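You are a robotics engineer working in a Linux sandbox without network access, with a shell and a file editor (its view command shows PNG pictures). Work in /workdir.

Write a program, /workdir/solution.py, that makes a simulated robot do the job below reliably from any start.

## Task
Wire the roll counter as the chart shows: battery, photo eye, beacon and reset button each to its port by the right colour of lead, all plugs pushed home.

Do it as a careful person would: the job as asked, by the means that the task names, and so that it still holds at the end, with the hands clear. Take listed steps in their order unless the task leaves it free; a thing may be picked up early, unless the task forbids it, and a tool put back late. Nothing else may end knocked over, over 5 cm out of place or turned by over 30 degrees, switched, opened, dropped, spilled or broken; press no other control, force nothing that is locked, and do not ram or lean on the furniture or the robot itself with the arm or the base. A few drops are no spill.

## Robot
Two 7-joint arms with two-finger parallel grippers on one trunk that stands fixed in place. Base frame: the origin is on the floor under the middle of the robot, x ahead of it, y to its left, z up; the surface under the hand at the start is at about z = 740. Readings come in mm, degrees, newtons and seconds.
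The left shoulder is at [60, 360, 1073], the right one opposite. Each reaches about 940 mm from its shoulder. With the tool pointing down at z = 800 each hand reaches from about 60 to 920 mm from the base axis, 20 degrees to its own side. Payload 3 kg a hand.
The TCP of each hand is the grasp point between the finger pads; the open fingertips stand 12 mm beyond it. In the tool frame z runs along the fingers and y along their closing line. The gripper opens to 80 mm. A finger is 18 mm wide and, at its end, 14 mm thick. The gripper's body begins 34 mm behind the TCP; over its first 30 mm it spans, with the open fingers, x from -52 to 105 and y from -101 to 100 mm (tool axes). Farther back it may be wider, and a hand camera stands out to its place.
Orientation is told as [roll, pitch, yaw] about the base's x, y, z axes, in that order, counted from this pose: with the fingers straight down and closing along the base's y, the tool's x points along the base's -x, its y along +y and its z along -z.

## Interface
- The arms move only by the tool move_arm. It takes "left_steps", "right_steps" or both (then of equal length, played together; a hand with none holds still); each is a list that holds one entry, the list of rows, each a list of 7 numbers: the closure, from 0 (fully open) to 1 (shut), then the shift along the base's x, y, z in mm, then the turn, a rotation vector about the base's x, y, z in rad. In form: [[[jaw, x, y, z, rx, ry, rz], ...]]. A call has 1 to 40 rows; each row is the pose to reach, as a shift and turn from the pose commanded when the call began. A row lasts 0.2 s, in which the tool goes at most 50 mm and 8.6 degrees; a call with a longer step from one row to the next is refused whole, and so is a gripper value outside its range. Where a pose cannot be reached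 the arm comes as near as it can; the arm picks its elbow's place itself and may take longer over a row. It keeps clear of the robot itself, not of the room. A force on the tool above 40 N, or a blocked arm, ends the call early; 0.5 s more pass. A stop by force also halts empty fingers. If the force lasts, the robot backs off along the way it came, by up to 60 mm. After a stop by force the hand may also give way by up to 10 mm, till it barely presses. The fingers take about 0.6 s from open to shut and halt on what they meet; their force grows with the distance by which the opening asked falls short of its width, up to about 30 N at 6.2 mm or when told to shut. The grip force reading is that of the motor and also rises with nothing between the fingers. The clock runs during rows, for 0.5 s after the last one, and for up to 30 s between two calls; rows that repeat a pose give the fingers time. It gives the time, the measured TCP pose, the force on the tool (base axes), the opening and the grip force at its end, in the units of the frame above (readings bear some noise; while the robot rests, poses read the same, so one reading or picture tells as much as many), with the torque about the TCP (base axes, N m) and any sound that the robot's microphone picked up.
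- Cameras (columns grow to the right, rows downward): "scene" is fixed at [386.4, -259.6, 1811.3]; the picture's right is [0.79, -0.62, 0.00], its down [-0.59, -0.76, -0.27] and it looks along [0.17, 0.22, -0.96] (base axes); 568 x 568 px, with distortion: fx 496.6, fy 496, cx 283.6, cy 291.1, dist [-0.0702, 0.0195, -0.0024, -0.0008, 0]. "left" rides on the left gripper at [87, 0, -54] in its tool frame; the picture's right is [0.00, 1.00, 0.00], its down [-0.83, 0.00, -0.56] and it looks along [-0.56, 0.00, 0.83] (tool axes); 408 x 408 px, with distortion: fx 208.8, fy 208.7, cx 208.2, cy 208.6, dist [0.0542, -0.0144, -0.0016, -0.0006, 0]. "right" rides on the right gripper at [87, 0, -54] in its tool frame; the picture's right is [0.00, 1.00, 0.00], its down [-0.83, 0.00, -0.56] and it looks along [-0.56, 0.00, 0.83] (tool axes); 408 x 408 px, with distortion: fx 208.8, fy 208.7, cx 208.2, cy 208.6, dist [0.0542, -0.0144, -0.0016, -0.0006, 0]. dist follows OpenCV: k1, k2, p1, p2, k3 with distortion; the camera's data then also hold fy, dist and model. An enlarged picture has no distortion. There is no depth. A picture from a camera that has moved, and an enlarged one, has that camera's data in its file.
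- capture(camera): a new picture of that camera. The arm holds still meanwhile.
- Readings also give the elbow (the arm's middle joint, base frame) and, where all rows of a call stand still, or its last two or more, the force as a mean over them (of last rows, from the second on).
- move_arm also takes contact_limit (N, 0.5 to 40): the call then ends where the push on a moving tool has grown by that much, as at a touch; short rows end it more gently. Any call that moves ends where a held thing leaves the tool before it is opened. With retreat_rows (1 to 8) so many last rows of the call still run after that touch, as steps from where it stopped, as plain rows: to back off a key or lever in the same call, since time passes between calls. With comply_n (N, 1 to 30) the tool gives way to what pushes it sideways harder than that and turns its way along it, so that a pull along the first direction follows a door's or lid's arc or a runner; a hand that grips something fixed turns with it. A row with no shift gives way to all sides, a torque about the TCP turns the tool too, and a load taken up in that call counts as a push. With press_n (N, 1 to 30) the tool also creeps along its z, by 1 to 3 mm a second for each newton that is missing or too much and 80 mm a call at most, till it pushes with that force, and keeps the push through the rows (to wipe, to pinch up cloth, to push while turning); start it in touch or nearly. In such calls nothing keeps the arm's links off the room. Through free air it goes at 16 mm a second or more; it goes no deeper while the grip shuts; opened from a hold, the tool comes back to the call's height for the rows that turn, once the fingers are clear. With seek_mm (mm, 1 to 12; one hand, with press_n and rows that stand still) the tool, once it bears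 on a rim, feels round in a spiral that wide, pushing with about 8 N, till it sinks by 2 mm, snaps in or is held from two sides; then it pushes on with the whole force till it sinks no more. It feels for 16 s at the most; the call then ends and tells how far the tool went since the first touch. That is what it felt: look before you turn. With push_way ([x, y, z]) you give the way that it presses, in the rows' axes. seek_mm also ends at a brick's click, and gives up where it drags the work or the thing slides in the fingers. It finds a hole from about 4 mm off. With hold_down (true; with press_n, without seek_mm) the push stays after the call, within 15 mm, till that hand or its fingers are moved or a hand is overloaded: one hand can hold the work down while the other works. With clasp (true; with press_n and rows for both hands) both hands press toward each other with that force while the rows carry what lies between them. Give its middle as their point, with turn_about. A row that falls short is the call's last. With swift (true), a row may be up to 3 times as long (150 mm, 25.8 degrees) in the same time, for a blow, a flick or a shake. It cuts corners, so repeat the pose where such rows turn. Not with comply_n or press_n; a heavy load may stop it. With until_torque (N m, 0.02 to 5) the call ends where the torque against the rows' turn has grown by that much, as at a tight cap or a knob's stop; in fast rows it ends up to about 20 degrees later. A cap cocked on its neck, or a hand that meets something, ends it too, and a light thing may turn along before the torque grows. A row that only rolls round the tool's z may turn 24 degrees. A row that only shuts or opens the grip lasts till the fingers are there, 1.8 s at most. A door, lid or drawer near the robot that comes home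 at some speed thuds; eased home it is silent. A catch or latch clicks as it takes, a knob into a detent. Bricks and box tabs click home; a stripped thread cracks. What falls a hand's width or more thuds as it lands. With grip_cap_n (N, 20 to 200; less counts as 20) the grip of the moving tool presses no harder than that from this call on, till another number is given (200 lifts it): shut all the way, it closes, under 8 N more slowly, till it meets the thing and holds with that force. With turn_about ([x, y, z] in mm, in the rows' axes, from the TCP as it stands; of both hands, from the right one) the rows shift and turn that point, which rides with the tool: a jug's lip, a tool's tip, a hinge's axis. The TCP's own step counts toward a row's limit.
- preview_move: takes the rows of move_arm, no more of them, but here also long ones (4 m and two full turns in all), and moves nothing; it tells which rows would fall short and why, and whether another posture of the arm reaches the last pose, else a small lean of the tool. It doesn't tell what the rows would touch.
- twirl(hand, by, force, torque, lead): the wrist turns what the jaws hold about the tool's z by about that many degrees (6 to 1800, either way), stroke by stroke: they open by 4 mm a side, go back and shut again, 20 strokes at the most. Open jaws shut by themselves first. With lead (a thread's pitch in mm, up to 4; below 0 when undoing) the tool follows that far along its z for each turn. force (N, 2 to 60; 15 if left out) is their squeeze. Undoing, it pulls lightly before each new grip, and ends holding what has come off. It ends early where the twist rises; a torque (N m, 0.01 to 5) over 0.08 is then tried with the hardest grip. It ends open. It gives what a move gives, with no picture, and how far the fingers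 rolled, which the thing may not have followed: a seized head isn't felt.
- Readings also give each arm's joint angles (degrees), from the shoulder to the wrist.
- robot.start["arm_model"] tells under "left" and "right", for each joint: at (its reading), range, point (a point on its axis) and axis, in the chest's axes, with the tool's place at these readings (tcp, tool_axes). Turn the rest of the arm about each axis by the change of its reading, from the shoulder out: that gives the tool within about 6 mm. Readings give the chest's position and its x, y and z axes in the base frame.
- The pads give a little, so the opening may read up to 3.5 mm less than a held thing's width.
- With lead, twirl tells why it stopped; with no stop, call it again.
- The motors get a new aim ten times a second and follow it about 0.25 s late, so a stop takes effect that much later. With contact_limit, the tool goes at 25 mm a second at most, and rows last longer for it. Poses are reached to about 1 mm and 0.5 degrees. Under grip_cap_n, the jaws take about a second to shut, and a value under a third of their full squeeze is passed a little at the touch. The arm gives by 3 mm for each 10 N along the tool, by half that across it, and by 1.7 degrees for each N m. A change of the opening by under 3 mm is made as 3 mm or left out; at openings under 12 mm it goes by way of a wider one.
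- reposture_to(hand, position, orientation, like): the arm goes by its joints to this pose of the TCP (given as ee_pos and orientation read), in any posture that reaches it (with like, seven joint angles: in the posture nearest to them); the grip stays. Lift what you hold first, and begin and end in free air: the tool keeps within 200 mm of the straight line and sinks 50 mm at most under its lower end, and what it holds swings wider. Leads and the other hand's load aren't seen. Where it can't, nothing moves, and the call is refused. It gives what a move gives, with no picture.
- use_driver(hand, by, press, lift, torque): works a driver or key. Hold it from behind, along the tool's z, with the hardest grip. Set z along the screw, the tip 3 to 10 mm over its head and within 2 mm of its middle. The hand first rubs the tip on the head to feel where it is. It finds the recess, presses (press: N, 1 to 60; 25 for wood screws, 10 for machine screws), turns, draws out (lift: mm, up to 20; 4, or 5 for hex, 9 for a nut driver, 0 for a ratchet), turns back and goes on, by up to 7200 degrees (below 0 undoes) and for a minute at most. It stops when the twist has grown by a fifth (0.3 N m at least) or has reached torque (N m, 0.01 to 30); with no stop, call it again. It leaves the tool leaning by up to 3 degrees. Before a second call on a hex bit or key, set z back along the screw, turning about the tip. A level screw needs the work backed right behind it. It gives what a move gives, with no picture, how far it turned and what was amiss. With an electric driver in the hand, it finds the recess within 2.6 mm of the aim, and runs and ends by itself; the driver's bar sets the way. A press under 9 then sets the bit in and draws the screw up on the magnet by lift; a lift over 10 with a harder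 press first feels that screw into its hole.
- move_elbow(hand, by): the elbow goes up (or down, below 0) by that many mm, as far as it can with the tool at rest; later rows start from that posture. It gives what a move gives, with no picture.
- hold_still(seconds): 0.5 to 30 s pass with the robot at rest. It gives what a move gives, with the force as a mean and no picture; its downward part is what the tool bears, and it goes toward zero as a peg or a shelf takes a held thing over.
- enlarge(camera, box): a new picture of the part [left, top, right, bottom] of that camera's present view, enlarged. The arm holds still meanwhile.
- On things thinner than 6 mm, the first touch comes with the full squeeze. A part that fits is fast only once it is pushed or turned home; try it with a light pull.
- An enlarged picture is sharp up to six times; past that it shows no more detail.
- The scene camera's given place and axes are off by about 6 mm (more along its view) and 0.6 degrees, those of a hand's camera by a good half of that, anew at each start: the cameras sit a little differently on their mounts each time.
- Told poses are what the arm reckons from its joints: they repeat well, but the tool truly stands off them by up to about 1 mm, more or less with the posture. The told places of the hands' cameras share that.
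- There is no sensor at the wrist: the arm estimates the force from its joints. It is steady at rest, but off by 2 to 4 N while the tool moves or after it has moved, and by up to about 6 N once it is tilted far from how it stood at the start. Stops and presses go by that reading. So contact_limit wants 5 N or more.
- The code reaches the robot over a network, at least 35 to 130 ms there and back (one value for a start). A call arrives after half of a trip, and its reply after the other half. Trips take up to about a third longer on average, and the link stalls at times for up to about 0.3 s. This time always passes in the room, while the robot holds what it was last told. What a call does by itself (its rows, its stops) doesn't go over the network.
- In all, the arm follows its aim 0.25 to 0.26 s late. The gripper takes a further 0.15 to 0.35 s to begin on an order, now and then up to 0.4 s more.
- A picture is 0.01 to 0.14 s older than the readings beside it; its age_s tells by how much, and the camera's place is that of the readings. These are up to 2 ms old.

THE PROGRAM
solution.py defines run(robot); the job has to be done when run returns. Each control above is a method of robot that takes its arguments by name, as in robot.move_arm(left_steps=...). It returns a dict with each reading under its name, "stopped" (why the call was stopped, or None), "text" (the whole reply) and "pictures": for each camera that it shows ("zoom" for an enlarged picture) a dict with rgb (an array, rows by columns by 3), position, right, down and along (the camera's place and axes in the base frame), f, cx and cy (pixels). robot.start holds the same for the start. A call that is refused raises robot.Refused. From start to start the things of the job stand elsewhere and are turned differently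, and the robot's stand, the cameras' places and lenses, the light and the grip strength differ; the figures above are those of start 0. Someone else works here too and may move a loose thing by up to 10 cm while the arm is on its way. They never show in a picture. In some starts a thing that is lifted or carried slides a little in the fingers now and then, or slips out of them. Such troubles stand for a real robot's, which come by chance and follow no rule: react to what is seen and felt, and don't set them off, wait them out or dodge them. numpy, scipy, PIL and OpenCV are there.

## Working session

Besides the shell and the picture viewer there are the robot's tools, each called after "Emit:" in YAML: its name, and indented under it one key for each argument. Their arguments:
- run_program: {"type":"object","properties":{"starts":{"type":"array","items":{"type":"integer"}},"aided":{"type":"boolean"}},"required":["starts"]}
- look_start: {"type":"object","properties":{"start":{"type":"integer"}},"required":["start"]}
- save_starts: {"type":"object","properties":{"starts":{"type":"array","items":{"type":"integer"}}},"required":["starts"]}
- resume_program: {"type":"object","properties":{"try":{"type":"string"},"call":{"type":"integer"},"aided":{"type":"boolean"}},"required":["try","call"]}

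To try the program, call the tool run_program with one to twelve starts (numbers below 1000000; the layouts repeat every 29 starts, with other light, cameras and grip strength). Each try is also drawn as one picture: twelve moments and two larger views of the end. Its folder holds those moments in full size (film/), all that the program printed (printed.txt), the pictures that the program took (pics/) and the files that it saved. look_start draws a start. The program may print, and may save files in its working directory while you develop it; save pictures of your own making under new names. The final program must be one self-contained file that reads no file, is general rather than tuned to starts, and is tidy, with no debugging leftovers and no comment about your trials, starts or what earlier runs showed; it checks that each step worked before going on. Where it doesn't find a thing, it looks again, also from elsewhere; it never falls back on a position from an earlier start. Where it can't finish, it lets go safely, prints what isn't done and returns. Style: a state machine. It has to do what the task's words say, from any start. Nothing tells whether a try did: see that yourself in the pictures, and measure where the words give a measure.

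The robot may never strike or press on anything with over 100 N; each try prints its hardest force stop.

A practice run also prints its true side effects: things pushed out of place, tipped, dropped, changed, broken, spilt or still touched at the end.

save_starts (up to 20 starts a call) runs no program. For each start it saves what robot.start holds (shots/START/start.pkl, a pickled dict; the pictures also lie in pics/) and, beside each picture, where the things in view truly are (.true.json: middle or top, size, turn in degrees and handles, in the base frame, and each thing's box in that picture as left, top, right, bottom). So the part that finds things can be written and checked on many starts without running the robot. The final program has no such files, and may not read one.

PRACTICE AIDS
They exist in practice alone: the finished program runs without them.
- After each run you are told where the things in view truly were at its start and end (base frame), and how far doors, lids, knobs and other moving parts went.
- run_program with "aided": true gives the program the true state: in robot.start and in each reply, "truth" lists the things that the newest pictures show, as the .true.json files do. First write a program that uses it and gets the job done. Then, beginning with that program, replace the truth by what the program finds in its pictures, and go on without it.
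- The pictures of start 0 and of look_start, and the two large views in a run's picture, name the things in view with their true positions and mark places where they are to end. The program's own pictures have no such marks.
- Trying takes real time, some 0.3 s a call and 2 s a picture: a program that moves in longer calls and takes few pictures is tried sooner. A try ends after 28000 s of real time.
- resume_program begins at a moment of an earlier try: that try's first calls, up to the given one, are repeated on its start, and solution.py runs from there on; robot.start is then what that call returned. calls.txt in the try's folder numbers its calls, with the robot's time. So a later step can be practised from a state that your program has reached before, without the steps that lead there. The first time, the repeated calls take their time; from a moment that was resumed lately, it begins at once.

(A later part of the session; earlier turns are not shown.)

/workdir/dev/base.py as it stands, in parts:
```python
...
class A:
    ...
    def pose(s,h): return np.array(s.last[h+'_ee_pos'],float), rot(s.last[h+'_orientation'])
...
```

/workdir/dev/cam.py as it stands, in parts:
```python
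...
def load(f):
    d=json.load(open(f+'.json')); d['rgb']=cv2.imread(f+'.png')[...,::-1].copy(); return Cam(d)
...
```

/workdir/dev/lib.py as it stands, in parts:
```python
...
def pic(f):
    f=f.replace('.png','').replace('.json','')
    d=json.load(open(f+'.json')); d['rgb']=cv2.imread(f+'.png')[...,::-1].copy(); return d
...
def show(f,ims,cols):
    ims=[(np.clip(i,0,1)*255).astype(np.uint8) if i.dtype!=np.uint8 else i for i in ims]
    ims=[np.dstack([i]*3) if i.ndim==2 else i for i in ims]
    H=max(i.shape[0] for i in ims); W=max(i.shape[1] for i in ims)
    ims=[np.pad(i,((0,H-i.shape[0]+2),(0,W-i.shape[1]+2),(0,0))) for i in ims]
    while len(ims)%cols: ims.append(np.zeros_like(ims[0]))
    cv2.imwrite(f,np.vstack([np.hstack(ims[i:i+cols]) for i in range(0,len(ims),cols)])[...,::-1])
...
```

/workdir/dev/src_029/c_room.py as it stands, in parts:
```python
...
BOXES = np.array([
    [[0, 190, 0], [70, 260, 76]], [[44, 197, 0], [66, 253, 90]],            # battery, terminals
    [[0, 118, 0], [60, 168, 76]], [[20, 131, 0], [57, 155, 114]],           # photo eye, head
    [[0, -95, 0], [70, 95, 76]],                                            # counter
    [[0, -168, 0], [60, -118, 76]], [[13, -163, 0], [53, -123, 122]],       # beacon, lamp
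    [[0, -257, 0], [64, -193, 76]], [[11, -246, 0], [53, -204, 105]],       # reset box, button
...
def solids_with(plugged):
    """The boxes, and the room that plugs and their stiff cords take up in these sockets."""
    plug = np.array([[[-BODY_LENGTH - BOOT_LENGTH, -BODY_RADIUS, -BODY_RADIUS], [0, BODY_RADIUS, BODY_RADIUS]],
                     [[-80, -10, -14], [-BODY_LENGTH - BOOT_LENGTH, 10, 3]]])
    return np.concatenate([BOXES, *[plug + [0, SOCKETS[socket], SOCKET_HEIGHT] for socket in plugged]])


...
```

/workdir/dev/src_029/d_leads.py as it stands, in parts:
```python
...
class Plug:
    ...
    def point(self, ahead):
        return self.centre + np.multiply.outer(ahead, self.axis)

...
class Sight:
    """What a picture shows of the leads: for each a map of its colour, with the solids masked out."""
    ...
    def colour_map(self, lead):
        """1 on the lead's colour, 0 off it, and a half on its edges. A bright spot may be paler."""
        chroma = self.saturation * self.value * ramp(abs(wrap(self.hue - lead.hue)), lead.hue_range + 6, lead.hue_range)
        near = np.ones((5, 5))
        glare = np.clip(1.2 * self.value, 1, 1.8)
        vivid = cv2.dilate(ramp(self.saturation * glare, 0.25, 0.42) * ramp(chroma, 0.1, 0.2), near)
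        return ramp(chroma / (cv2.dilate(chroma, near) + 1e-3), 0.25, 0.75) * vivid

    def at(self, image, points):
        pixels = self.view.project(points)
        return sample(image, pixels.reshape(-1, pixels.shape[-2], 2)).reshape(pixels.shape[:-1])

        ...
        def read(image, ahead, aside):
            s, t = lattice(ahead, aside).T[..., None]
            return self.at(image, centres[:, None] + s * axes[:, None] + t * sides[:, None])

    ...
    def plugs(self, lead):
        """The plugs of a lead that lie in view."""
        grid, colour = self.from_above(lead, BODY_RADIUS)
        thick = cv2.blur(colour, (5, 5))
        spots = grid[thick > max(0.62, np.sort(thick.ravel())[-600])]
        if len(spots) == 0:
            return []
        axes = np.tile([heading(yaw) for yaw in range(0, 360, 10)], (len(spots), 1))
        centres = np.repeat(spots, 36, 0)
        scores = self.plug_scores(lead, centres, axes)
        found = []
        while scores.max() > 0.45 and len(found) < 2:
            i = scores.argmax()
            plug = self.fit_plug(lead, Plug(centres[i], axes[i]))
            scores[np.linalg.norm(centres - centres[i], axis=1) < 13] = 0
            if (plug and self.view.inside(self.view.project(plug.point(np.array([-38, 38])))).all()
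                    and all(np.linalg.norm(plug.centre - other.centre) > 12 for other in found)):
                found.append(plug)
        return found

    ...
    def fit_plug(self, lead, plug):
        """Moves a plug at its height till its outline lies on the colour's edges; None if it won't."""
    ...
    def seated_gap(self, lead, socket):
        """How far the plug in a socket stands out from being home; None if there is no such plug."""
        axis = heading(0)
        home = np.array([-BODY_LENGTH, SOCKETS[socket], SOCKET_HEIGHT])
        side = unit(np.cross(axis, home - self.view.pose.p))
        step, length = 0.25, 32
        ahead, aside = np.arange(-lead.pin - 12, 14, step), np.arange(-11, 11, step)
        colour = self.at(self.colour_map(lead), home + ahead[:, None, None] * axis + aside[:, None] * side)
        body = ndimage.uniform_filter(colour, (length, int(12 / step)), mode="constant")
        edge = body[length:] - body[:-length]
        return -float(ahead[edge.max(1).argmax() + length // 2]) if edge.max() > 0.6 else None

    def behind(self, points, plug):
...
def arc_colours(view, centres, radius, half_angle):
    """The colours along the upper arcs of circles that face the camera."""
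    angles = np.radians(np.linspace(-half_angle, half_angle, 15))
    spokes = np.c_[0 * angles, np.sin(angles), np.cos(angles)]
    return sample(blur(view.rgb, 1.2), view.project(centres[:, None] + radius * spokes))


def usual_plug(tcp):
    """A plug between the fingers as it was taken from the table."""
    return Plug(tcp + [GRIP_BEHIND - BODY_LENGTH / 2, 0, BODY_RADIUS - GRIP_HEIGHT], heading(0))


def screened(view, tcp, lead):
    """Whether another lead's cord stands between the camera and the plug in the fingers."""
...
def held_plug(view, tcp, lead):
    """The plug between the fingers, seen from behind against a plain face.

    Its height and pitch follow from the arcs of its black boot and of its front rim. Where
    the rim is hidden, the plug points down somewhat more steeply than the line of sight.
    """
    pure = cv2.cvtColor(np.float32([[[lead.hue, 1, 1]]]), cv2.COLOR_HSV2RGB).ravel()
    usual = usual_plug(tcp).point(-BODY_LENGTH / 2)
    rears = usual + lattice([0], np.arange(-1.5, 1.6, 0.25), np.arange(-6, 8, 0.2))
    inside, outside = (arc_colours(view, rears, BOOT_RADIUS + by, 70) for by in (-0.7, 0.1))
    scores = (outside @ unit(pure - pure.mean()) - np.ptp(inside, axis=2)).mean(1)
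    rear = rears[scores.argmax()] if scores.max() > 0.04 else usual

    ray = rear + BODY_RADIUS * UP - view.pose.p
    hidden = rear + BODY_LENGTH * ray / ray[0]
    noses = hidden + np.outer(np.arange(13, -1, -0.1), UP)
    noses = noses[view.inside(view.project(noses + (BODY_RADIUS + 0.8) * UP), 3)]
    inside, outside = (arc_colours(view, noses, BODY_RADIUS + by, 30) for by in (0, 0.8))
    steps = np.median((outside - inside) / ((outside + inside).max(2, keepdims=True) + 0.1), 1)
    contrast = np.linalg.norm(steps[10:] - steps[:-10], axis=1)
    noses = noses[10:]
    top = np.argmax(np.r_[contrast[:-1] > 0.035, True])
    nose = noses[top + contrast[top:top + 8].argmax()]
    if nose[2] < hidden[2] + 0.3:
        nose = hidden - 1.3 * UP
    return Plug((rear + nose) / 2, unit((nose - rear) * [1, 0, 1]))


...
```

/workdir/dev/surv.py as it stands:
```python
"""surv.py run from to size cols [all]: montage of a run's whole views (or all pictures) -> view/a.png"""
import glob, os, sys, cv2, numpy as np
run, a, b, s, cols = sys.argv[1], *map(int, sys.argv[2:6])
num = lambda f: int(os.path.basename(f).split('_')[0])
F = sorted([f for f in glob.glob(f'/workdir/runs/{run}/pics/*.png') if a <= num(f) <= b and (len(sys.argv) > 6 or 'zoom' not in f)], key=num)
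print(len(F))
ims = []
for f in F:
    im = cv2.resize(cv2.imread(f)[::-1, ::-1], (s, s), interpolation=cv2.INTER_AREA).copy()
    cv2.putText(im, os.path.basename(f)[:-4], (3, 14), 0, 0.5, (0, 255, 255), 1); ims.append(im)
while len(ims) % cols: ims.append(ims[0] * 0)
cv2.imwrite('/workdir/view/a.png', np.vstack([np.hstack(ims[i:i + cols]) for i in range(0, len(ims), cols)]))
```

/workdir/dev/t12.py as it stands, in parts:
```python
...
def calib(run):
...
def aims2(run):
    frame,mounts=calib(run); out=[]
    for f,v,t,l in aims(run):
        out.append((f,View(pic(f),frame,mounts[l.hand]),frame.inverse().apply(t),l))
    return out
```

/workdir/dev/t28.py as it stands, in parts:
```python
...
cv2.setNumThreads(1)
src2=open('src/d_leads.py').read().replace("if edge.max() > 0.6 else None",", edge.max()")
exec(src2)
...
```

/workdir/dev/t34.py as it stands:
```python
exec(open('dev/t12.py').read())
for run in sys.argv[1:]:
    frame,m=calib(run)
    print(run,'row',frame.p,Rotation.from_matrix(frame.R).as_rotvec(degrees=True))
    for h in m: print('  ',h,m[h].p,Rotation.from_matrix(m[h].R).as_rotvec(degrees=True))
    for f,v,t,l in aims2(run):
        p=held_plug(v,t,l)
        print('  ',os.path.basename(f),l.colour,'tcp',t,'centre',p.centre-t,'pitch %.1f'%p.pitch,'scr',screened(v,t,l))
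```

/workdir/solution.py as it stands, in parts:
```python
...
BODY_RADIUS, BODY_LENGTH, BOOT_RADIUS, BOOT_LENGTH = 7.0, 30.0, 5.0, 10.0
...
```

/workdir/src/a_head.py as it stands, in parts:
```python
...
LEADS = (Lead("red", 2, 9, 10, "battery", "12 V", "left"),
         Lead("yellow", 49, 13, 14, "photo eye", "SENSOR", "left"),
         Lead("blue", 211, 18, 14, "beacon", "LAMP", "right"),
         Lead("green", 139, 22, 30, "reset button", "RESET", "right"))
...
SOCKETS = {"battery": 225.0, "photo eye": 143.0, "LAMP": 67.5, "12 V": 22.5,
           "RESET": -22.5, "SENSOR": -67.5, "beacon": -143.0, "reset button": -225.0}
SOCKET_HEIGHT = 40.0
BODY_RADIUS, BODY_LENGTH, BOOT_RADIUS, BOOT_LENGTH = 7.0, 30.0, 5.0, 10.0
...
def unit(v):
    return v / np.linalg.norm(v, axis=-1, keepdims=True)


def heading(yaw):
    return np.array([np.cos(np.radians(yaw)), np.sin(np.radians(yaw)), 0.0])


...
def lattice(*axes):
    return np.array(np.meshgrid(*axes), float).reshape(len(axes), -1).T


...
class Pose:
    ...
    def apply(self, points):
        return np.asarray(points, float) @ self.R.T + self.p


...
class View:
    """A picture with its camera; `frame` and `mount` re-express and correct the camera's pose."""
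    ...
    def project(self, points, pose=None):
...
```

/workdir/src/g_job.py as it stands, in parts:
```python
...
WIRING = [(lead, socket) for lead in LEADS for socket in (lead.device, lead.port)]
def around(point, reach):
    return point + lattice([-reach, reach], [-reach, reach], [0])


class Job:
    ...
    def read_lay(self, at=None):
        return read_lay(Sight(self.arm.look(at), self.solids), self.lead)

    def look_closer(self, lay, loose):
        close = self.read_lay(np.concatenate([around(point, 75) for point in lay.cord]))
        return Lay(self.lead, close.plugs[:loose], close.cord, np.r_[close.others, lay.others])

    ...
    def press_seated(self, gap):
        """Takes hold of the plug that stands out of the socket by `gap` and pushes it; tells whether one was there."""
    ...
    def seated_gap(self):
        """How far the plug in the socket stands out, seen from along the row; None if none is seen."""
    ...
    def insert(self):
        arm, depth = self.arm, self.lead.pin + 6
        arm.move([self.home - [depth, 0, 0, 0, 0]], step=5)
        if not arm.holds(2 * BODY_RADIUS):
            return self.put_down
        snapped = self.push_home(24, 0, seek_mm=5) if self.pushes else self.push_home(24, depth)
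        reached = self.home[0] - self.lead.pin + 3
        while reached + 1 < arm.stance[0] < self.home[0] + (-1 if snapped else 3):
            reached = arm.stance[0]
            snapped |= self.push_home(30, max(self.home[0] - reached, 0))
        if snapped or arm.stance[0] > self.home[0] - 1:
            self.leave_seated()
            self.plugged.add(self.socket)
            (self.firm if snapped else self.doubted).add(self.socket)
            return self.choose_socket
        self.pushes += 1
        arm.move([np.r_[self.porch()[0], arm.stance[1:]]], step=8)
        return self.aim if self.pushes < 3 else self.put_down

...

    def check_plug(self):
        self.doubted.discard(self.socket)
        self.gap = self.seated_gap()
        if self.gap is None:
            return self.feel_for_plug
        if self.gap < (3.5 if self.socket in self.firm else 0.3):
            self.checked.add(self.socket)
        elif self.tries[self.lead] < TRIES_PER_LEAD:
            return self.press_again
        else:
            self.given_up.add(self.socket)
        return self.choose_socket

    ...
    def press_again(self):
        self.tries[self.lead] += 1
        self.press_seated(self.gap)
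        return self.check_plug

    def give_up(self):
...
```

View /workdir/view/a.png

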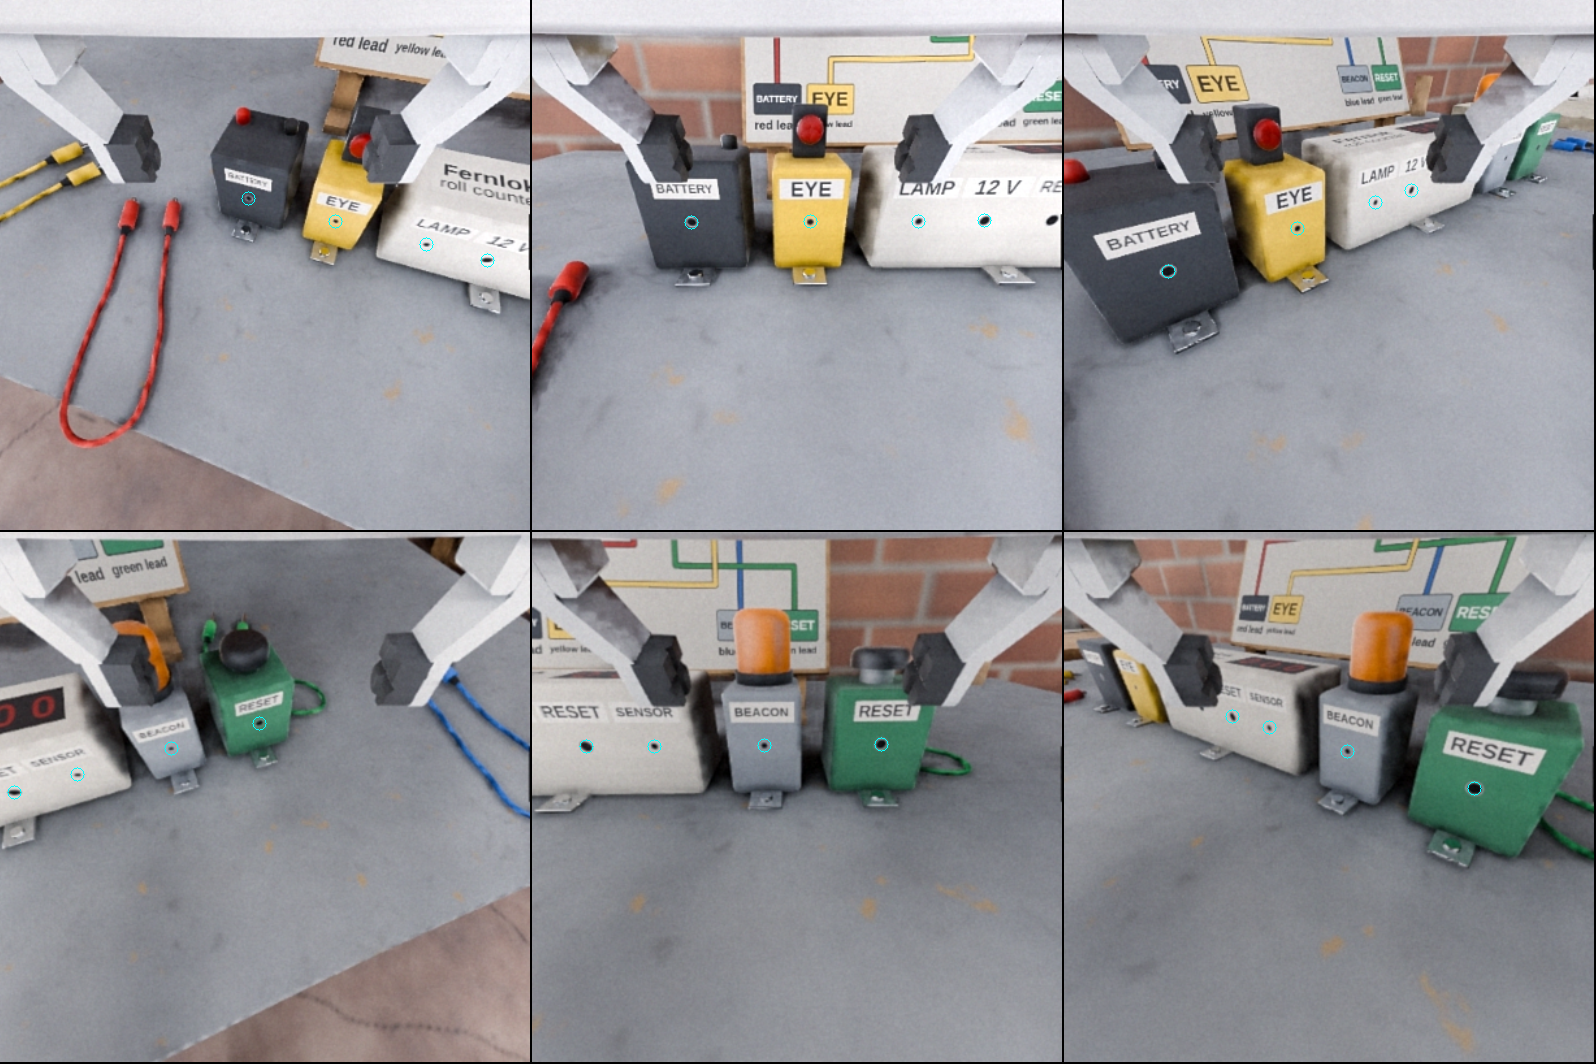

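```bash
cd /workdir
nproc; cat > dev/t37.py <<'EOF'
exec(open('dev/t12.py').read())
from multiprocessing import Pool
def rear_of(view,tcp,lead):
    pure = cv2.cvtColor(np.float32([[[lead.hue, 1, 1]]]), cv2.COLOR_HSV2RGB).ravel()
    usual = usual_plug(tcp).point(-BODY_LENGTH / 2)
    rears = usual + lattice([0], np.arange(-6, 6.1, 0.25), np.arange(-6, 8, 0.2))
    inside, outside = (arc_colours(view, rears, BOOT_RADIUS + by, 70) for by in (-0.7, 0.1))
    scores = (outside @ unit(pure - pure.mean()) - np.ptp(inside, axis=2)).mean(1)
    return (rears[scores.argmax()]-usual)[1:], scores.max()
def one(run):
    try:
        frame,m=calib(run); out=[]
        for f,v,t,l in aims2(run):
            if screened(v,t,l): continue
            (y,z),s=rear_of(v,t,l)
            true_y=round(frame.p[1]/50)*50+t[1]
            out.append((run,os.path.basename(f)[:-9],l.hand,y,z,s,frame.apply([0,t[1],40])[1]-true_y,m[l.hand].p[0]))
        return out
    except Exception as e: return []
runs=[os.path.basename(d) for d in sorted(glob.glob('runs/0*')) if os.path.basename(d)[:3] in '013 015 016 018 020 021 022 023 027 028 029 030 035 039 040'.split()]
cv2.setNumThreads(1)
with Pool(4) as p: R=[x for o in p.map(one,runs) for x in o]
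pickle.dump(R,open('dev/t37.pkl','wb'))
EOF
time python3 dev/t37.py
python3 - <<'EOF'
import pickle,numpy as np,collections
R=pickle.load(open('/workdir/dev/t37.pkl','rb')); G=collections.defaultdict(list)
for r in R: G[r[0],r[2]].append(r)
M=np.array([[np.median([x[3] for x in g]),np.median([x[6] for x in g]),g[0][7],np.std([x[3] for x in g])] for g in G.values()])
print(len(R),len(M),'m mean/std',M[:,0].mean(),M[:,0].std(),'row err std',M[:,1].std(),'within',np.median(M[:,3]))
print(np.histogram(M[:,0],np.arange(-4.125,4.2,.5)))
print('slope rowerr~m',np.polyfit(M[:,0],M[:,1],1),np.corrcoef(M[:,0],M[:,1])[0,1]); print('m~mount',np.polyfit(M[:,2],M[:,0],1))
print([(k,round(v[0],2),round(v[1],2)) for k,v in zip(G,M.tolist()) if abs(v[0])>1.9])
odd=[(r[0],r[1],r[3],round(r[4],1),round(float(r[5]),2)) for r in R if abs(r[3]-np.median([x[3] for x in G[r[0],r[2]]]))>.8]; print(len(odd),odd[:25])
EOF
echo; echo "insertions left without snap (dev logs):"; for f in runs/0{12,13,14,15,16,19,22,23,27,28}_*/log.txt; do awk -v f=$f '/^insert/{ins=1;snap=0;next} /^[a-z]/{if(ins&&$1=="choose_socket"){n++; if(!snap)print f,$0} ins=0} ins&&/snap/{snap=1}' $f; done | cut -c1-170 | head; cat runs/0{12,13,14,15,16,19,22,23,27,28}_*/log.txt | grep -c '^insert'
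```

```text
2
1434 294 m mean/std 0.37797619047619047 0.8272578274265822 row err std 0.5405718840887528 within 0.09999999999999999
(array([ 0,  0,  0,  0,  0,  6, 30, 43, 68, 65, 45, 29,  6,  0,  2,  0]), array([-4.125, -3.625, -3.125, -2.625, -2.125, -1.625, -1.125, -0.625,
       -0.125,  0.375,  0.875,  1.375,  1.875,  2.375,  2.875,  3.375,
        3.875]))
slope rowerr~m [0.23630222 0.12211583] 0.3616223210419222
m~mount [0.07170927 0.34869823]
[(('013_start106', 'right'), 3.0, 0.54), (('015_start243039', 'right'), 2.25, 0.39), (('015_start27864', 'right'), 2.0, 0.08), (('018_start60593', 'right'), 2.25, 2.05), (('022_start798862', 'right'), 2.0, 1.12), (('028_start106', 'left'), 2.0, 0.95), (('039_start433935', 'right'), 2.0, 0.77), (('040_start714501', 'right'), 3.0, 0.96)]
26 [('013_start106', '173', np.float64(0.25), np.float64(0.4), 0.34), ('013_start106', '194', np.float64(0.0), np.float64(0.0), 0.23), ('013_start106', '244', np.float64(0.25), np.float64(0.0), 0.22), ('013_start106', '264', np.float64(6.0), np.float64(7.8), -0.06), ('013_start106', '271', np.float64(5.75), np.float64(7.6), -0.06), ('013_start106', '309', np.float64(6.0), np.float64(6.8), -0.07), ('015_start243039', '264', np.float64(-6.0), np.float64(-3.8), 0.0), ('016_start296', '272', np.float64(-2.25), np.float64(4.4), -0.01), ('018_start502666', '240', np.float64(-5.75), np.float64(6.8), -0.04), ('018_start790943', '116', np.float64(-4.5), np.float64(-0.8), 0.07), ('022_start801099', '269', np.float64(6.0), np.float64(-6.0), -0.02), ('027_start264296', '512', np.float64(-1.75), np.float64(-2.8), 0.2), ('028_start106', '516', np.float64(-5.75), np.float64(7.8), -0.08), ('028_start106', '518', np.float64(6.0), np.float64(-3.0), 0.08), ('028_start106', '524', np.float64(-5.75), np.float64(7.4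), -0.07), ('028_start106', '526', np.float64(6.0), np.float64(-2.4), 0.05), ('028_start67', '412', np.float64(-1.5), np.float64(7.6), 0.0), ('028_start876335', '379', np.float64(-6.0), np.float64(5.2), -0.03), ('028_start876335', '385', np.float64(6.0), np.float64(6.6), -0.03), ('029_start225936', '134', np.float64(-2.25), np.float64(-3.0), 0.09), ('029_start225936', '136', np.float64(-2.25), np.float64(-3.0), 0.1), ('030_start346325', '257', np.float64(4.0), np.float64(-3.4), 0.14), ('035_start434054', '327', np.float64(6.0), np.float64(7.8), -0.08), ('039_start433935', '273', np.float64(3.75), np.float64(6.2), 0.0), ('040_start714501', '325', np.float64(-6.0), np.float64(7.8), -0.01)]

insertions left without snap (dev logs):
runs/012_start59/log.txt choose_socket green RESET t350.0 truth (-15 -225 41 y0 t90) (-17 -22 41 y0 t90)
runs/012_start67/log.txt choose_socket green reset button t269.9 truth (-17 -225 40 y0 t90) (-41 -438 7 y-78 t90)
runs/013_start79/log.txt choose_socket yellow SENSOR t193.1 truth (-19 -67 40 y-2 t91) (-15 142 40 y0 t91)
runs/027_start264296/log.txt choose_socket green RESET t625.5 truth (-76 -13 22 y11 t116) (6 -224 40 y179 t90)
805
real	1m29.816s
user	2m43.452s
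sys	0m10.141s
```

```bash
cd /workdir; cat > dev/t38.py <<'EOF'
"""collects all seated-check pictures as resampled colour strips"""
exec(open('dev/t12.py').read())
from multiprocessing import Pool
OWNER={s:l for l,s in WIRING}
def checks(run):
    frame,m=calib(run); out=[]
    for f in sorted(glob.glob(f'/workdir/runs/{run}/pics/*zoom*.json'),key=lambda f:int(os.path.basename(f).split('_')[0])):
        d=json.load(open(f))
        if abs(d['right'][0])<.995 or not 900<d['position'][2]<1000: continue
        hand='left' if d['along'][1]<0 else 'right'
        v=View(pic(f),frame,m[hand]); c=np.array(v.rgb.shape[1::-1])/2
        ss=[s for s in SOCKETS if OWNER[s].hand==hand]
        off=[np.linalg.norm(v.project([-40,SOCKETS[s],40])-c) for s in ss]
        if min(off)<60: out.append((f,v,ss[int(np.argmin(off))]))
    return out
def one(run):
    out=[]
    try:
        for f,v,s in checks(run):
            S=Sight(v,BOXES[:0]); lead=OWNER[s]; axis=heading(0); home=np.array([-BODY_LENGTH,SOCKETS[s],SOCKET_HEIGHT])
            side=unit(np.cross(axis,home-v.pose.p)); ahead,aside=np.arange(-60,40,.25),np.arange(-16,16,.25)
            S2=Sight(v,BOXES)
            out.append((run,os.path.basename(f)[:-10],s,S2.seated_gap(lead,s),(255*S2.at(S2.colour_map(lead),home+ahead[:,None,None]*axis+aside[:,None]*side)).astype(np.uint8)))
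    except Exception as e: print(run,e)
    return out
if __name__=='__main__':
    runs=[os.path.basename(d) for d in sorted(glob.glob('runs/0*')) if os.path.basename(d)[:3] in '012 013 016 022 027 028 029 030 035 039 040'.split()]
    cv2.setNumThreads(1)
    with Pool(2) as p: R=[x for o in p.map(one,runs) for x in o]
    pickle.dump(R,open('dev/t38.pkl','wb')); print(len(R))
EOF
sed -i 's/S=Sight(v,BOXES\[:0\]); //' dev/t38.py; time python3 dev/t38.py
```

```text
1001
real	4m8.415s
user	7m38.642s
sys	0m17.220s
```

```bash
cd /workdir; md5sum solution.py
cat > dev/t39.py <<'EOF'
exec(open('dev/lib.py').read())
R=pickle.load(open('dev/t38.pkl','rb')); OWNER={s:l for l,s in WIRING}
A=np.arange(-60,40,.25); B=np.arange(-16,16,.25)
rows=[]
for run,n,s,g,strip in R:
    if g is None: rows.append((run,n,s,None,0,0)); continue
    c=strip/255.; i=int(np.argmin(abs(A+g)))
    fill=ndimage.uniform_filter1d(c[i:i+104].mean(0),48)      # 26 mm long, 12 wide
    j=16*4+np.arange(-20,21); k=j[fill[j].argmax()]
    rows.append((run,n,s,g,fill[k],B[k]))
ok=[r for r in rows if r[3] is not None]
G,F,Y=np.array([r[3:] for r in ok]).T
print('none',[(r[0],r[1],r[2]) for r in rows if r[3] is None])
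print('gap',np.histogram(G,[-20,-6,-4,-3,-2,-1,0,.3,1,2,3.5,6,50]))
print('fill',np.histogram(F,[0,.4,.5,.6,.7,.8,.9,1.01]))
print('aside',np.histogram(abs(Y),[0,1,2,3,4,4.9,9]))
seen=set()
for r in ok:
    if (r[3]<-2.5 or r[3]>2 or r[4]<.8 or abs(r[5])>3) and (r[0],r[2],round(r[3]/3)) not in seen:
        seen.add((r[0],r[2],round(r[3]/3))); print(r[0],r[1],r[2],'gap %.1f fill %.2f aside %.1f'%r[3:])
EOF
python3 dev/t39.py
```

```text
03bdaae1f5f0d752561faf8dac2f8f5c  solution.py
none [('016_start291', '218', 'photo eye'), ('016_start291', '221', 'photo eye'), ('016_start295', '248', 'beacon'), ('016_start295', '251', 'beacon'), ('016_start303', '162', 'battery'), ('016_start303', '165', 'battery'), ('016_start304', '120', 'battery'), ('016_start304', '124', 'battery'), ('027_start264296', '560', 'RESET'), ('027_start264296', '564', 'RESET'), ('027_start576944', '125', 'battery'), ('027_start576944', '130', 'battery'), ('028_start99685', '130', 'battery'), ('028_start99685', '134', 'battery'), ('029_start225936', '146', '12 V'), ('029_start225936', '151', '12 V'), ('030_start346325', '175', 'battery'), ('030_start346325', '179', 'battery'), ('030_start346325', '268', '12 V'), ('030_start346325', '272', '12 V'), ('035_start633995', '152', '12 V'), ('035_start633995', '157', '12 V')]
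gap (array([  0,   0,   1,  30, 206, 407, 155,  88,  45,   6,  41,   0]), array([-20. ,  -6. ,  -4. ,  -3. ,  -2. ,  -1. ,   0. ,   0.3,   1. ,   2. ,   3.5,   6. ,  50. ]))
fill (array([  0,   0,   0,   0,  39,   0, 940]), array([0.  , 0.4 , 0.5 , 0.6 , 0.7 , 0.8 , 0.9 , 1.01]))
aside (array([733, 199,   8,   0,   0,  39]), array([0. , 1. , 2. , 3. , 4. , 4.9, 9. ]))
012_start59 328 RESET gap 3.2 fill 1.00 aside 0.5
012_start60 337 beacon gap 2.5 fill 1.00 aside -0.8
012_start66 316 SENSOR gap -2.8 fill 1.00 aside 0.8
012_start68 329 LAMP gap 2.5 fill 0.99 aside 0.0
013_start75 284 SENSOR gap -2.8 fill 1.00 aside -0.2
013_start79 172 SENSOR gap 2.5 fill 1.00 aside 0.2
016_start296 337 SENSOR gap -3.0 fill 1.00 aside -0.5
030_start711590 310 SENSOR gap -3.0 fill 1.00 aside -0.2
035_start726958 143 photo eye gap 4.2 fill 1.00 aside 1.0
040_start242711 516 photo eye gap 5.8 fill 0.99 aside -0.2
040_start242711 529 photo eye gap 3.5 fill 0.99 aside -0.2
040_start714501 306 reset button gap -3.2 fill 0.71 aside 5.0
040_start714501 365 beacon gap 2.2 fill 1.00 aside -1.0
040_start714501 373 reset button gap 5.8 fill 0.75 aside 5.0
```

```bash
cd /workdir
cat > dev/t40.py <<'EOF'
exec(open('dev/t12.py').read())
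run=sys.argv[1]; a,b=int(sys.argv[2]),int(sys.argv[3]); lead=[l for l in LEADS if l.colour==sys.argv[4]][0]; plugged=set(sys.argv[5].split(','))-{''}
frame,m=calib(run); prev=None
num=lambda f:int(os.path.basename(f).split('_')[0])
for f in sorted(glob.glob(f'runs/{run}/pics/*.png'),key=num):
    if not a<=num(f)<=b: continue
    v=View(pic(f),frame,m[lead.hand])
    if 'zoom' not in f: print(os.path.basename(f)[:-4],end=' '); continue
    if v.pose.p[2]<100: print('[aim]',end=' '); continue
    P=Sight(v,solids_with(plugged)).plugs(lead); s=''
    for p in P:
        s+=f' ({p.centre[0]:.0f},{p.centre[1]:.0f}) y{p.yaw:.0f}'
        if prev and np.linalg.norm(prev[0]-v.pose.p)>30 and num(f)-prev[2]<8:
            d1,d2=unit(prev[1].centre-prev[0]),unit(p.centre-v.pose.p)
            t=np.linalg.lstsq(np.c_[d1,-d2],v.pose.p-prev[0],rcond=None)[0]; q1,q2=prev[0]+t[0]*d1,v.pose.p+t[1]*d2
            s+=f' off {np.linalg.norm(p.centre-prev[1].centre):.0f} tri z{q1[2]:.0f} miss {np.linalg.norm(q1-q2):.1f} ang {np.degrees(np.arccos(d1@d2)):.0f}'
    print(num(f),s or ' none',end=' | ' if num(f)<0 else '\n')
    prev=(v.pose.p,P[0],num(f)) if P else None
EOF
python3 dev/t40.py 040_start242711 141 470 yellow 'battery,12 V,photo eye'; python3 dev/surv.py 040_start242711 141 265 230 7 all
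```

```text
141_left 142  (-73,390) y-53
145  (-93,417) y123 off 34 tri z-25 miss 22.5 ang 34
150_left 151  (-72,391) y-51 off 34 tri z-32 miss 22.4 ang 34
154  (-93,417) y124 off 34 tri z-25 miss 21.5 ang 34
159_left 160  (-72,391) y-54 off 34 tri z-33 miss 21.9 ang 34
172_left 173  (-75,380) y-59
186_left 187  (-80,376) y-61
[aim] [aim] [aim] 215_left 216  (2,354) y77 (-14,317) y-112
231_left 232  (-33,348) y-95
235  none
240_left 241  (-33,348) y-100
244  none
248_left 249  (-25,348) y-99
261_left 262  (-29,345) y-102
[aim] 282_left 283  (-172,412) y145 (-143,385) y-39
302_left 303  none
307_left 308  none
312_left 313  (3,385) y123 (17,346) y-71
327_left 328  (-29,378) y-61
331  none
336_left 337  (-30,378) y-60
340  (-50,411) y136 off 39 tri z-16 miss 30.5 ang 36
344_left 345  (-29,378) y-61 off 39 tri z-28 miss 30.5 ang 36
[aim] [aim] [aim] 372_left 373  (-2,369) y-66
376  none
380_left 381  (-2,369) y-65
384  none
388_left 389  (-2,368) y-69
401_left 402  (-9,368) y-73
414_left 415  (-11,369) y-62
[aim] 434_left 435  none
439_left 440  (-20,395) y137
454_left 455  (-152,385) y166
27
```

View /workdir/view/a.png

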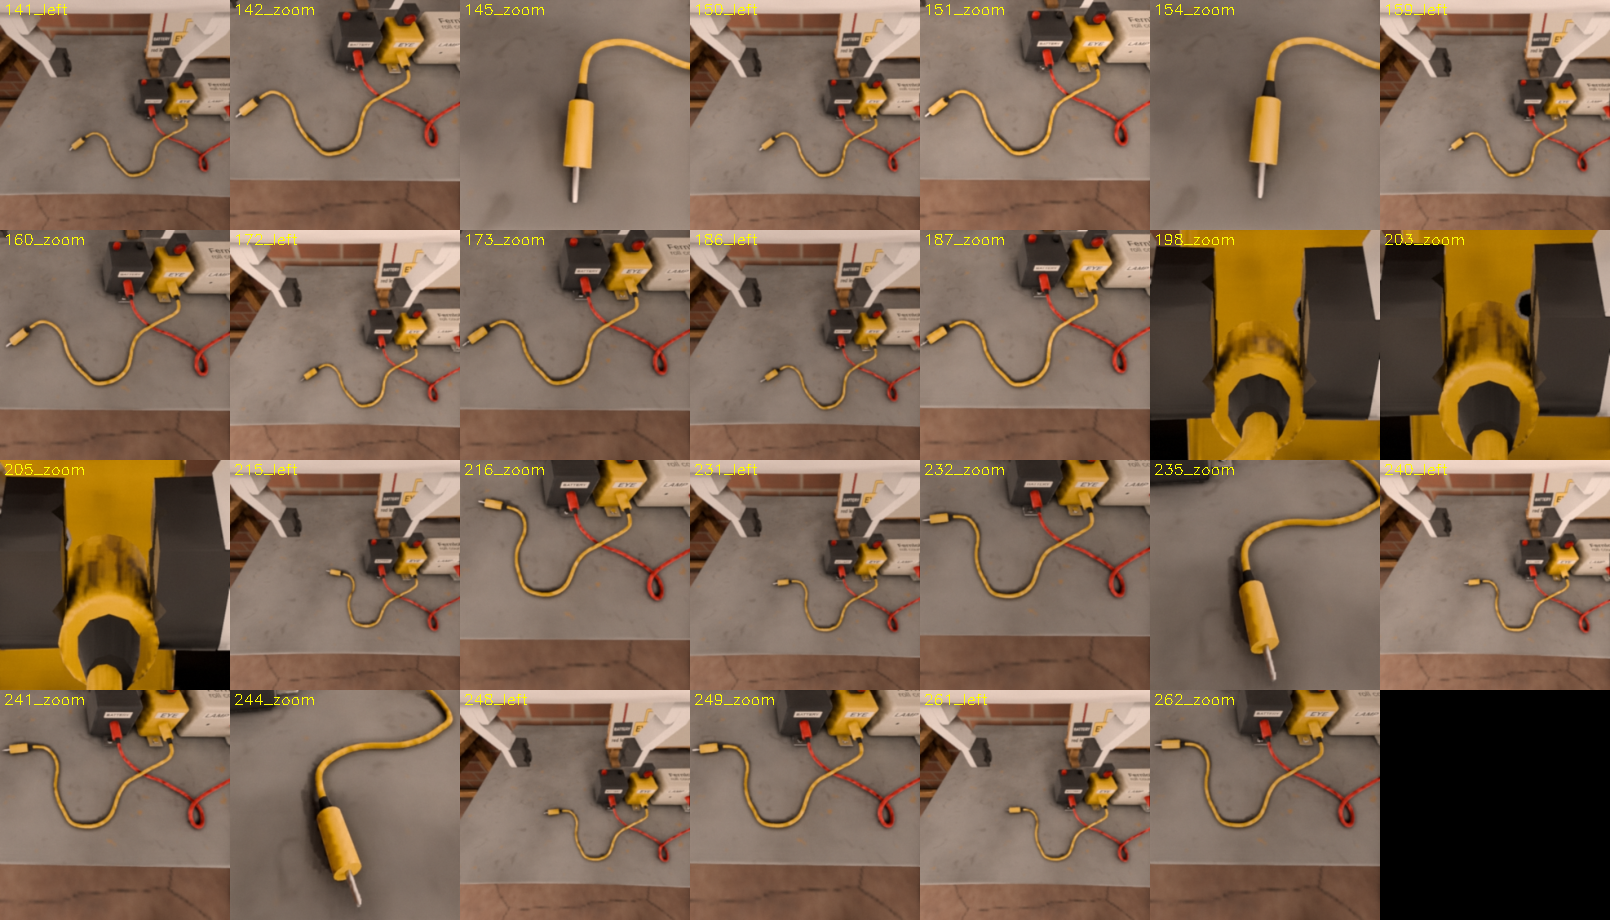

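```bash
cd /workdir
cat > dev/t41.py <<'EOF'
exec(open('dev/t12.py').read())
run=sys.argv[1]; lead=[l for l in LEADS if l.colour==sys.argv[2]][0]; plugged=set(sys.argv[3].split(','))-{''}
frame,m=calib(run); ims=[]
for n in sys.argv[4].split(','):
    f=glob.glob(f'runs/{run}/pics/{n}_*.png')[0]; v=View(pic(f),frame,m[lead.hand]); S=Sight(v,solids_with(plugged)); lay=read_lay(S,lead)
    k=400/v.rgb.shape[0]; im=cv2.resize((v.rgb*255).astype(np.uint8),(400,400),interpolation=cv2.INTER_CUBIC)
    cm=np.dstack([cv2.resize((S.colours[lead]*255).astype(np.uint8),(400,400))]*3).copy()
    P=lambda q:tuple(((v.project(q)+.5)*k).astype(int).tolist())
    for q in lay.cord: cv2.circle(im,P(q),0,(0,0,255),-1)
    for p in lay.plugs:
        for i in (im,cm): cv2.arrowedLine(i,P(p.point(-15)),P(p.point(15)),(255,0,0),1,tipLength=.3)
    print(n,v.rgb.shape,v.focal,len(lay.cord),lay.cord[:,1].max() if len(lay.cord) else None,[(p.centre[:2].round(),round(p.yaw)) for p in lay.plugs])
    ims+=[im[::-1,::-1],cm[::-1,::-1]]
show('view/a.png',ims,4)
EOF
python3 dev/t41.py 040_start242711 yellow 'battery,12 V,photo eye' 141,142,231,232,302,303
```

```text
141 (408, 408, 3) [208.8 208.7] 367 370.0 [(array([-95., 421.]), 134), (array([-71., 391.]), -72)]
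142 (408, 408, 3) [312.5 312.5] 403 436.0 [(array([-73., 390.]), -53)]
231 (408, 408, 3) [208.8 208.7] 333 328.0 [(array([-32., 387.]), 98), (array([-30., 349.]), -108)]
232 (408, 408, 3) [348.2 348.2] 402 404.0 [(array([-33., 348.]), -95)]
302 (408, 408, 3) [208.8 208.7] 371 328.0 [(array([  3., 386.]), 123), (array([ 19., 350.]), -88)]
303 (408, 408, 3) [363.9 363.9] 439 400.0 []
```

View /workdir/view/a.png

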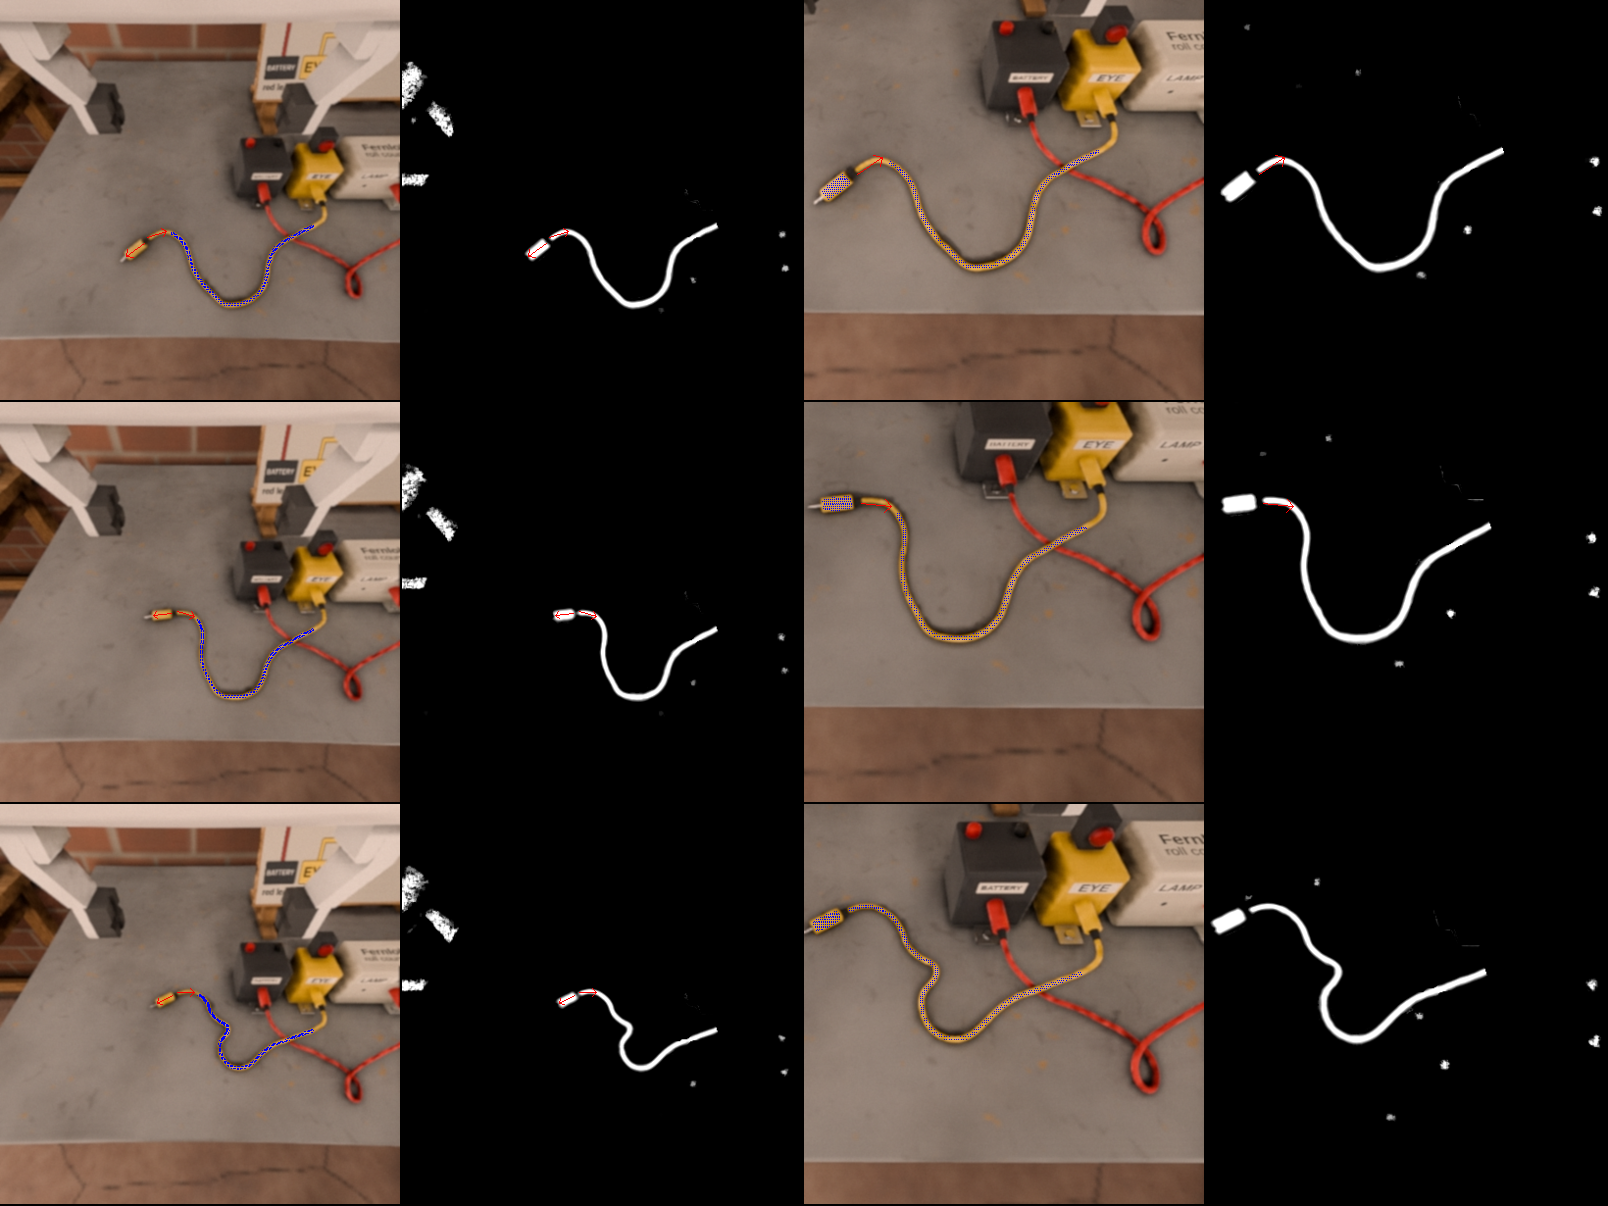

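```bash
cd /workdir; cp -r src dev/src_039
python3 - <<'EOF'
def sub(f, old, new):
    s = open(f).read(); assert s.count(old) == 1, (f, old, s.count(old)); open(f, 'w').write(s.replace(old, new))
D, G = 'src/d_leads.py', 'src/g_job.py'
sub(D, """            plug = self.fit_plug(lead, Plug(centres[i], axes[i]))
            scores[np.linalg.norm(centres - centres[i], axis=1) < 13] = 0
""", """            plug = self.fit_plug(lead, Plug(centres[i], axes[i]))
            scores[np.linalg.norm(centres - centres[i], axis=1) < 13] = 0
            if plug:    # when blurred, the cord behind its boot looks like a plug that faces the other way
                behind = np.linalg.norm(centres - plug.point(-BODY_LENGTH - BOOT_LENGTH), axis=1) < 16
                scores[behind & (axes @ plug.axis < -0.5)] = 0
""")
sub(D, """        step, length = 0.25, 32
        ahead, aside = np.arange(-lead.pin - 12, 14, step), np.arange(-11, 11, step)
        colour = self.at(self.colour_map(lead), home + ahead[:, None, None] * axis + aside[:, None] * side)
        body = ndimage.uniform_filter(colour, (length, int(12 / step)), mode="constant")
        edge = body[length:] - body[:-length]
        return -float(ahead[edge.max(1).argmax() + length // 2]) if edge.max() > 0.6 else None
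""", """        colour = self.colour_map(lead)
        rears = lattice(np.arange(-lead.pin - 4, 5, 0.25), np.arange(-3.5, 3.6, 0.5))

        def share(start, end):
            \"\"\"How much of a strip as wide as the body has its colour, for each place of the body's rear end.\"\"\"
            places = rears[:, None] + lattice(np.arange(start + 0.25, end, 0.5), np.arange(-5.5, 6))
            return self.at(colour, home + places @ np.array([axis, side])).mean(1)

        edge = (share(0, 8) - share(-8, 0)) * (share(0, BODY_LENGTH - 4) > 0.85)
        return -float(rears[edge.argmax(), 0]) if edge.max() > 0.6 else None
""")
sub(D, "np.arange(-1.5, 1.6, 0.25), np.arange(-6, 8, 0.2))", "np.arange(-4, 4.1, 0.25), np.arange(-6, 8, 0.2))")
sub(G, """        close = self.read_lay(np.concatenate([around(point, 75) for point in lay.cord]))
""", """        points = [*lay.cord, *(plug.centre for plug in lay.plugs)]
        close = self.read_lay(np.concatenate([around(point, 75) for point in points]))
""")
sub(G, """            self.plugged.add(self.socket)
            (self.firm if snapped else self.doubted).add(self.socket)
            return self.choose_socket
""", """            self.plugged.add(self.socket)
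            if not snapped:
                return self.find_slipped_plug
            self.firm.add(self.socket)
            return self.choose_socket
""")
sub(G, """    def check_plug(self):
""", """    def find_slipped_plug(self):
        \"\"\"A plug that let the hand get home without a snap has slid or swung in the fingers.\"\"\"
        self.gap = self.seated_gap()
        return self.feel_for_plug if self.gap is None else self.press_again

    def check_plug(self):
""")
sub(G, """        self.press_seated(self.gap)
        return self.check_plug
""", """        return self.check_plug if self.press_seated(self.gap) else self.feel_for_plug
""")
EOF
./build.sh >/dev/null; cp dev/final_039.py solution.py
cat > dev/t42.py <<'EOF'
exec(open('dev/t38.py').read().split("def one")[0])
import time
old={(r[0],r[1]):r[3] for r in pickle.load(open('dev/t38.pkl','rb'))}
def one(run):
    out=[]
    for f,v,s in checks(run):
        S=Sight(v,BOXES); t=time.process_time(); g=S.seated_gap(OWNER[s],s); n=os.path.basename(f)[:-10]
        out.append((run,n,s,old[run,n],g,time.process_time()-t))
    return out
cv2.setNumThreads(1)
with Pool(2) as p: R=[x for o in p.map(one,sorted({k[0] for k in old})) for x in o]
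print(len(R),'time',np.mean([r[5] for r in R]))
d=[r for r in R if (r[3] is None)!=(r[4] is None) or (r[3] is not None and abs(r[3]-r[4])>.6)]
print(len(d)); seen=set()
for r in d:
    if (r[0],r[2],r[4]) not in seen: seen.add((r[0],r[2],r[4])); print(r[:5])
EOF
time python3 dev/t42.py; python3 dev/t34.py 040_start714501 | tail -20 | cut -c1-22,50-140
```

```text
1001 time 0.1521468314065934
39
('040_start714501', '306', 'reset button', -3.25, None)
   184_zoom.png blue t] centre [ 9.    2.75 -9.7 ] pitch 0.4 scr False
   186_zoom.png blue t] centre [ 9.    2.45 -9.81] pitch -0.0 scr False
   192_zoom.png blue t] centre [ 9.    2.68 -9.4 ] pitch 2.3 scr False
   194_zoom.png blue t] centre [ 9.    2.52 -9.6 ] pitch 1.5 scr False
   201_zoom.png blue t] centre [ 9.    2.82 -9.12] pitch 4.9 scr False
   203_zoom.png blue t] centre [ 9.    2.68 -9.22] pitch 4.5 scr False
   226_zoom.png blue tentre [  9.     3.01 -10.67] pitch -1.0 scr False
   228_zoom.png blue tentre [  9.     2.71 -10.67] pitch -1.0 scr False
   234_zoom.png blue tentre [  9.     2.77 -10.28] pitch 1.2 scr False
   236_zoom.png blue tentre [  9.     2.77 -10.24] pitch 2.1 scr False
   242_zoom.png blue tentre [ 9.    2.76 -8.82] pitch 10.5 scr False
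   244_zoom.png blue tentre [ 9.    2.76 -8.84] pitch 10.4 scr False
   284_zoom.png green 4] centre [  9.     2.68 -11.43] pitch -1.6 scr False
   286_zoom.png green 4] centre [  9.     2.8  -11.13] pitch -0.5 scr False
   292_zoom.png green 5] centre [  9.     2.49 -11.14] pitch 1.0 scr False
   294_zoom.png green 4] centre [  9.     2.66 -10.94] pitch 1.8 scr False
   323_zoom.png green centre [ 9.    2.66 -9.54] pitch -0.5 scr False
   325_zoom.png blue tentre [  9.    -0.68 -10.01] pitch -1.6 scr False
   331_zoom.png blue tentre [ 9.    2.61 -9.26] pitch 1.3 scr False
   333_zoom.png blue tentre [ 9.   -0.72 -9.45] pitch 0.6 scr False
real	5m13.011s
user	9m13.080s
sys	0m46.924s
```

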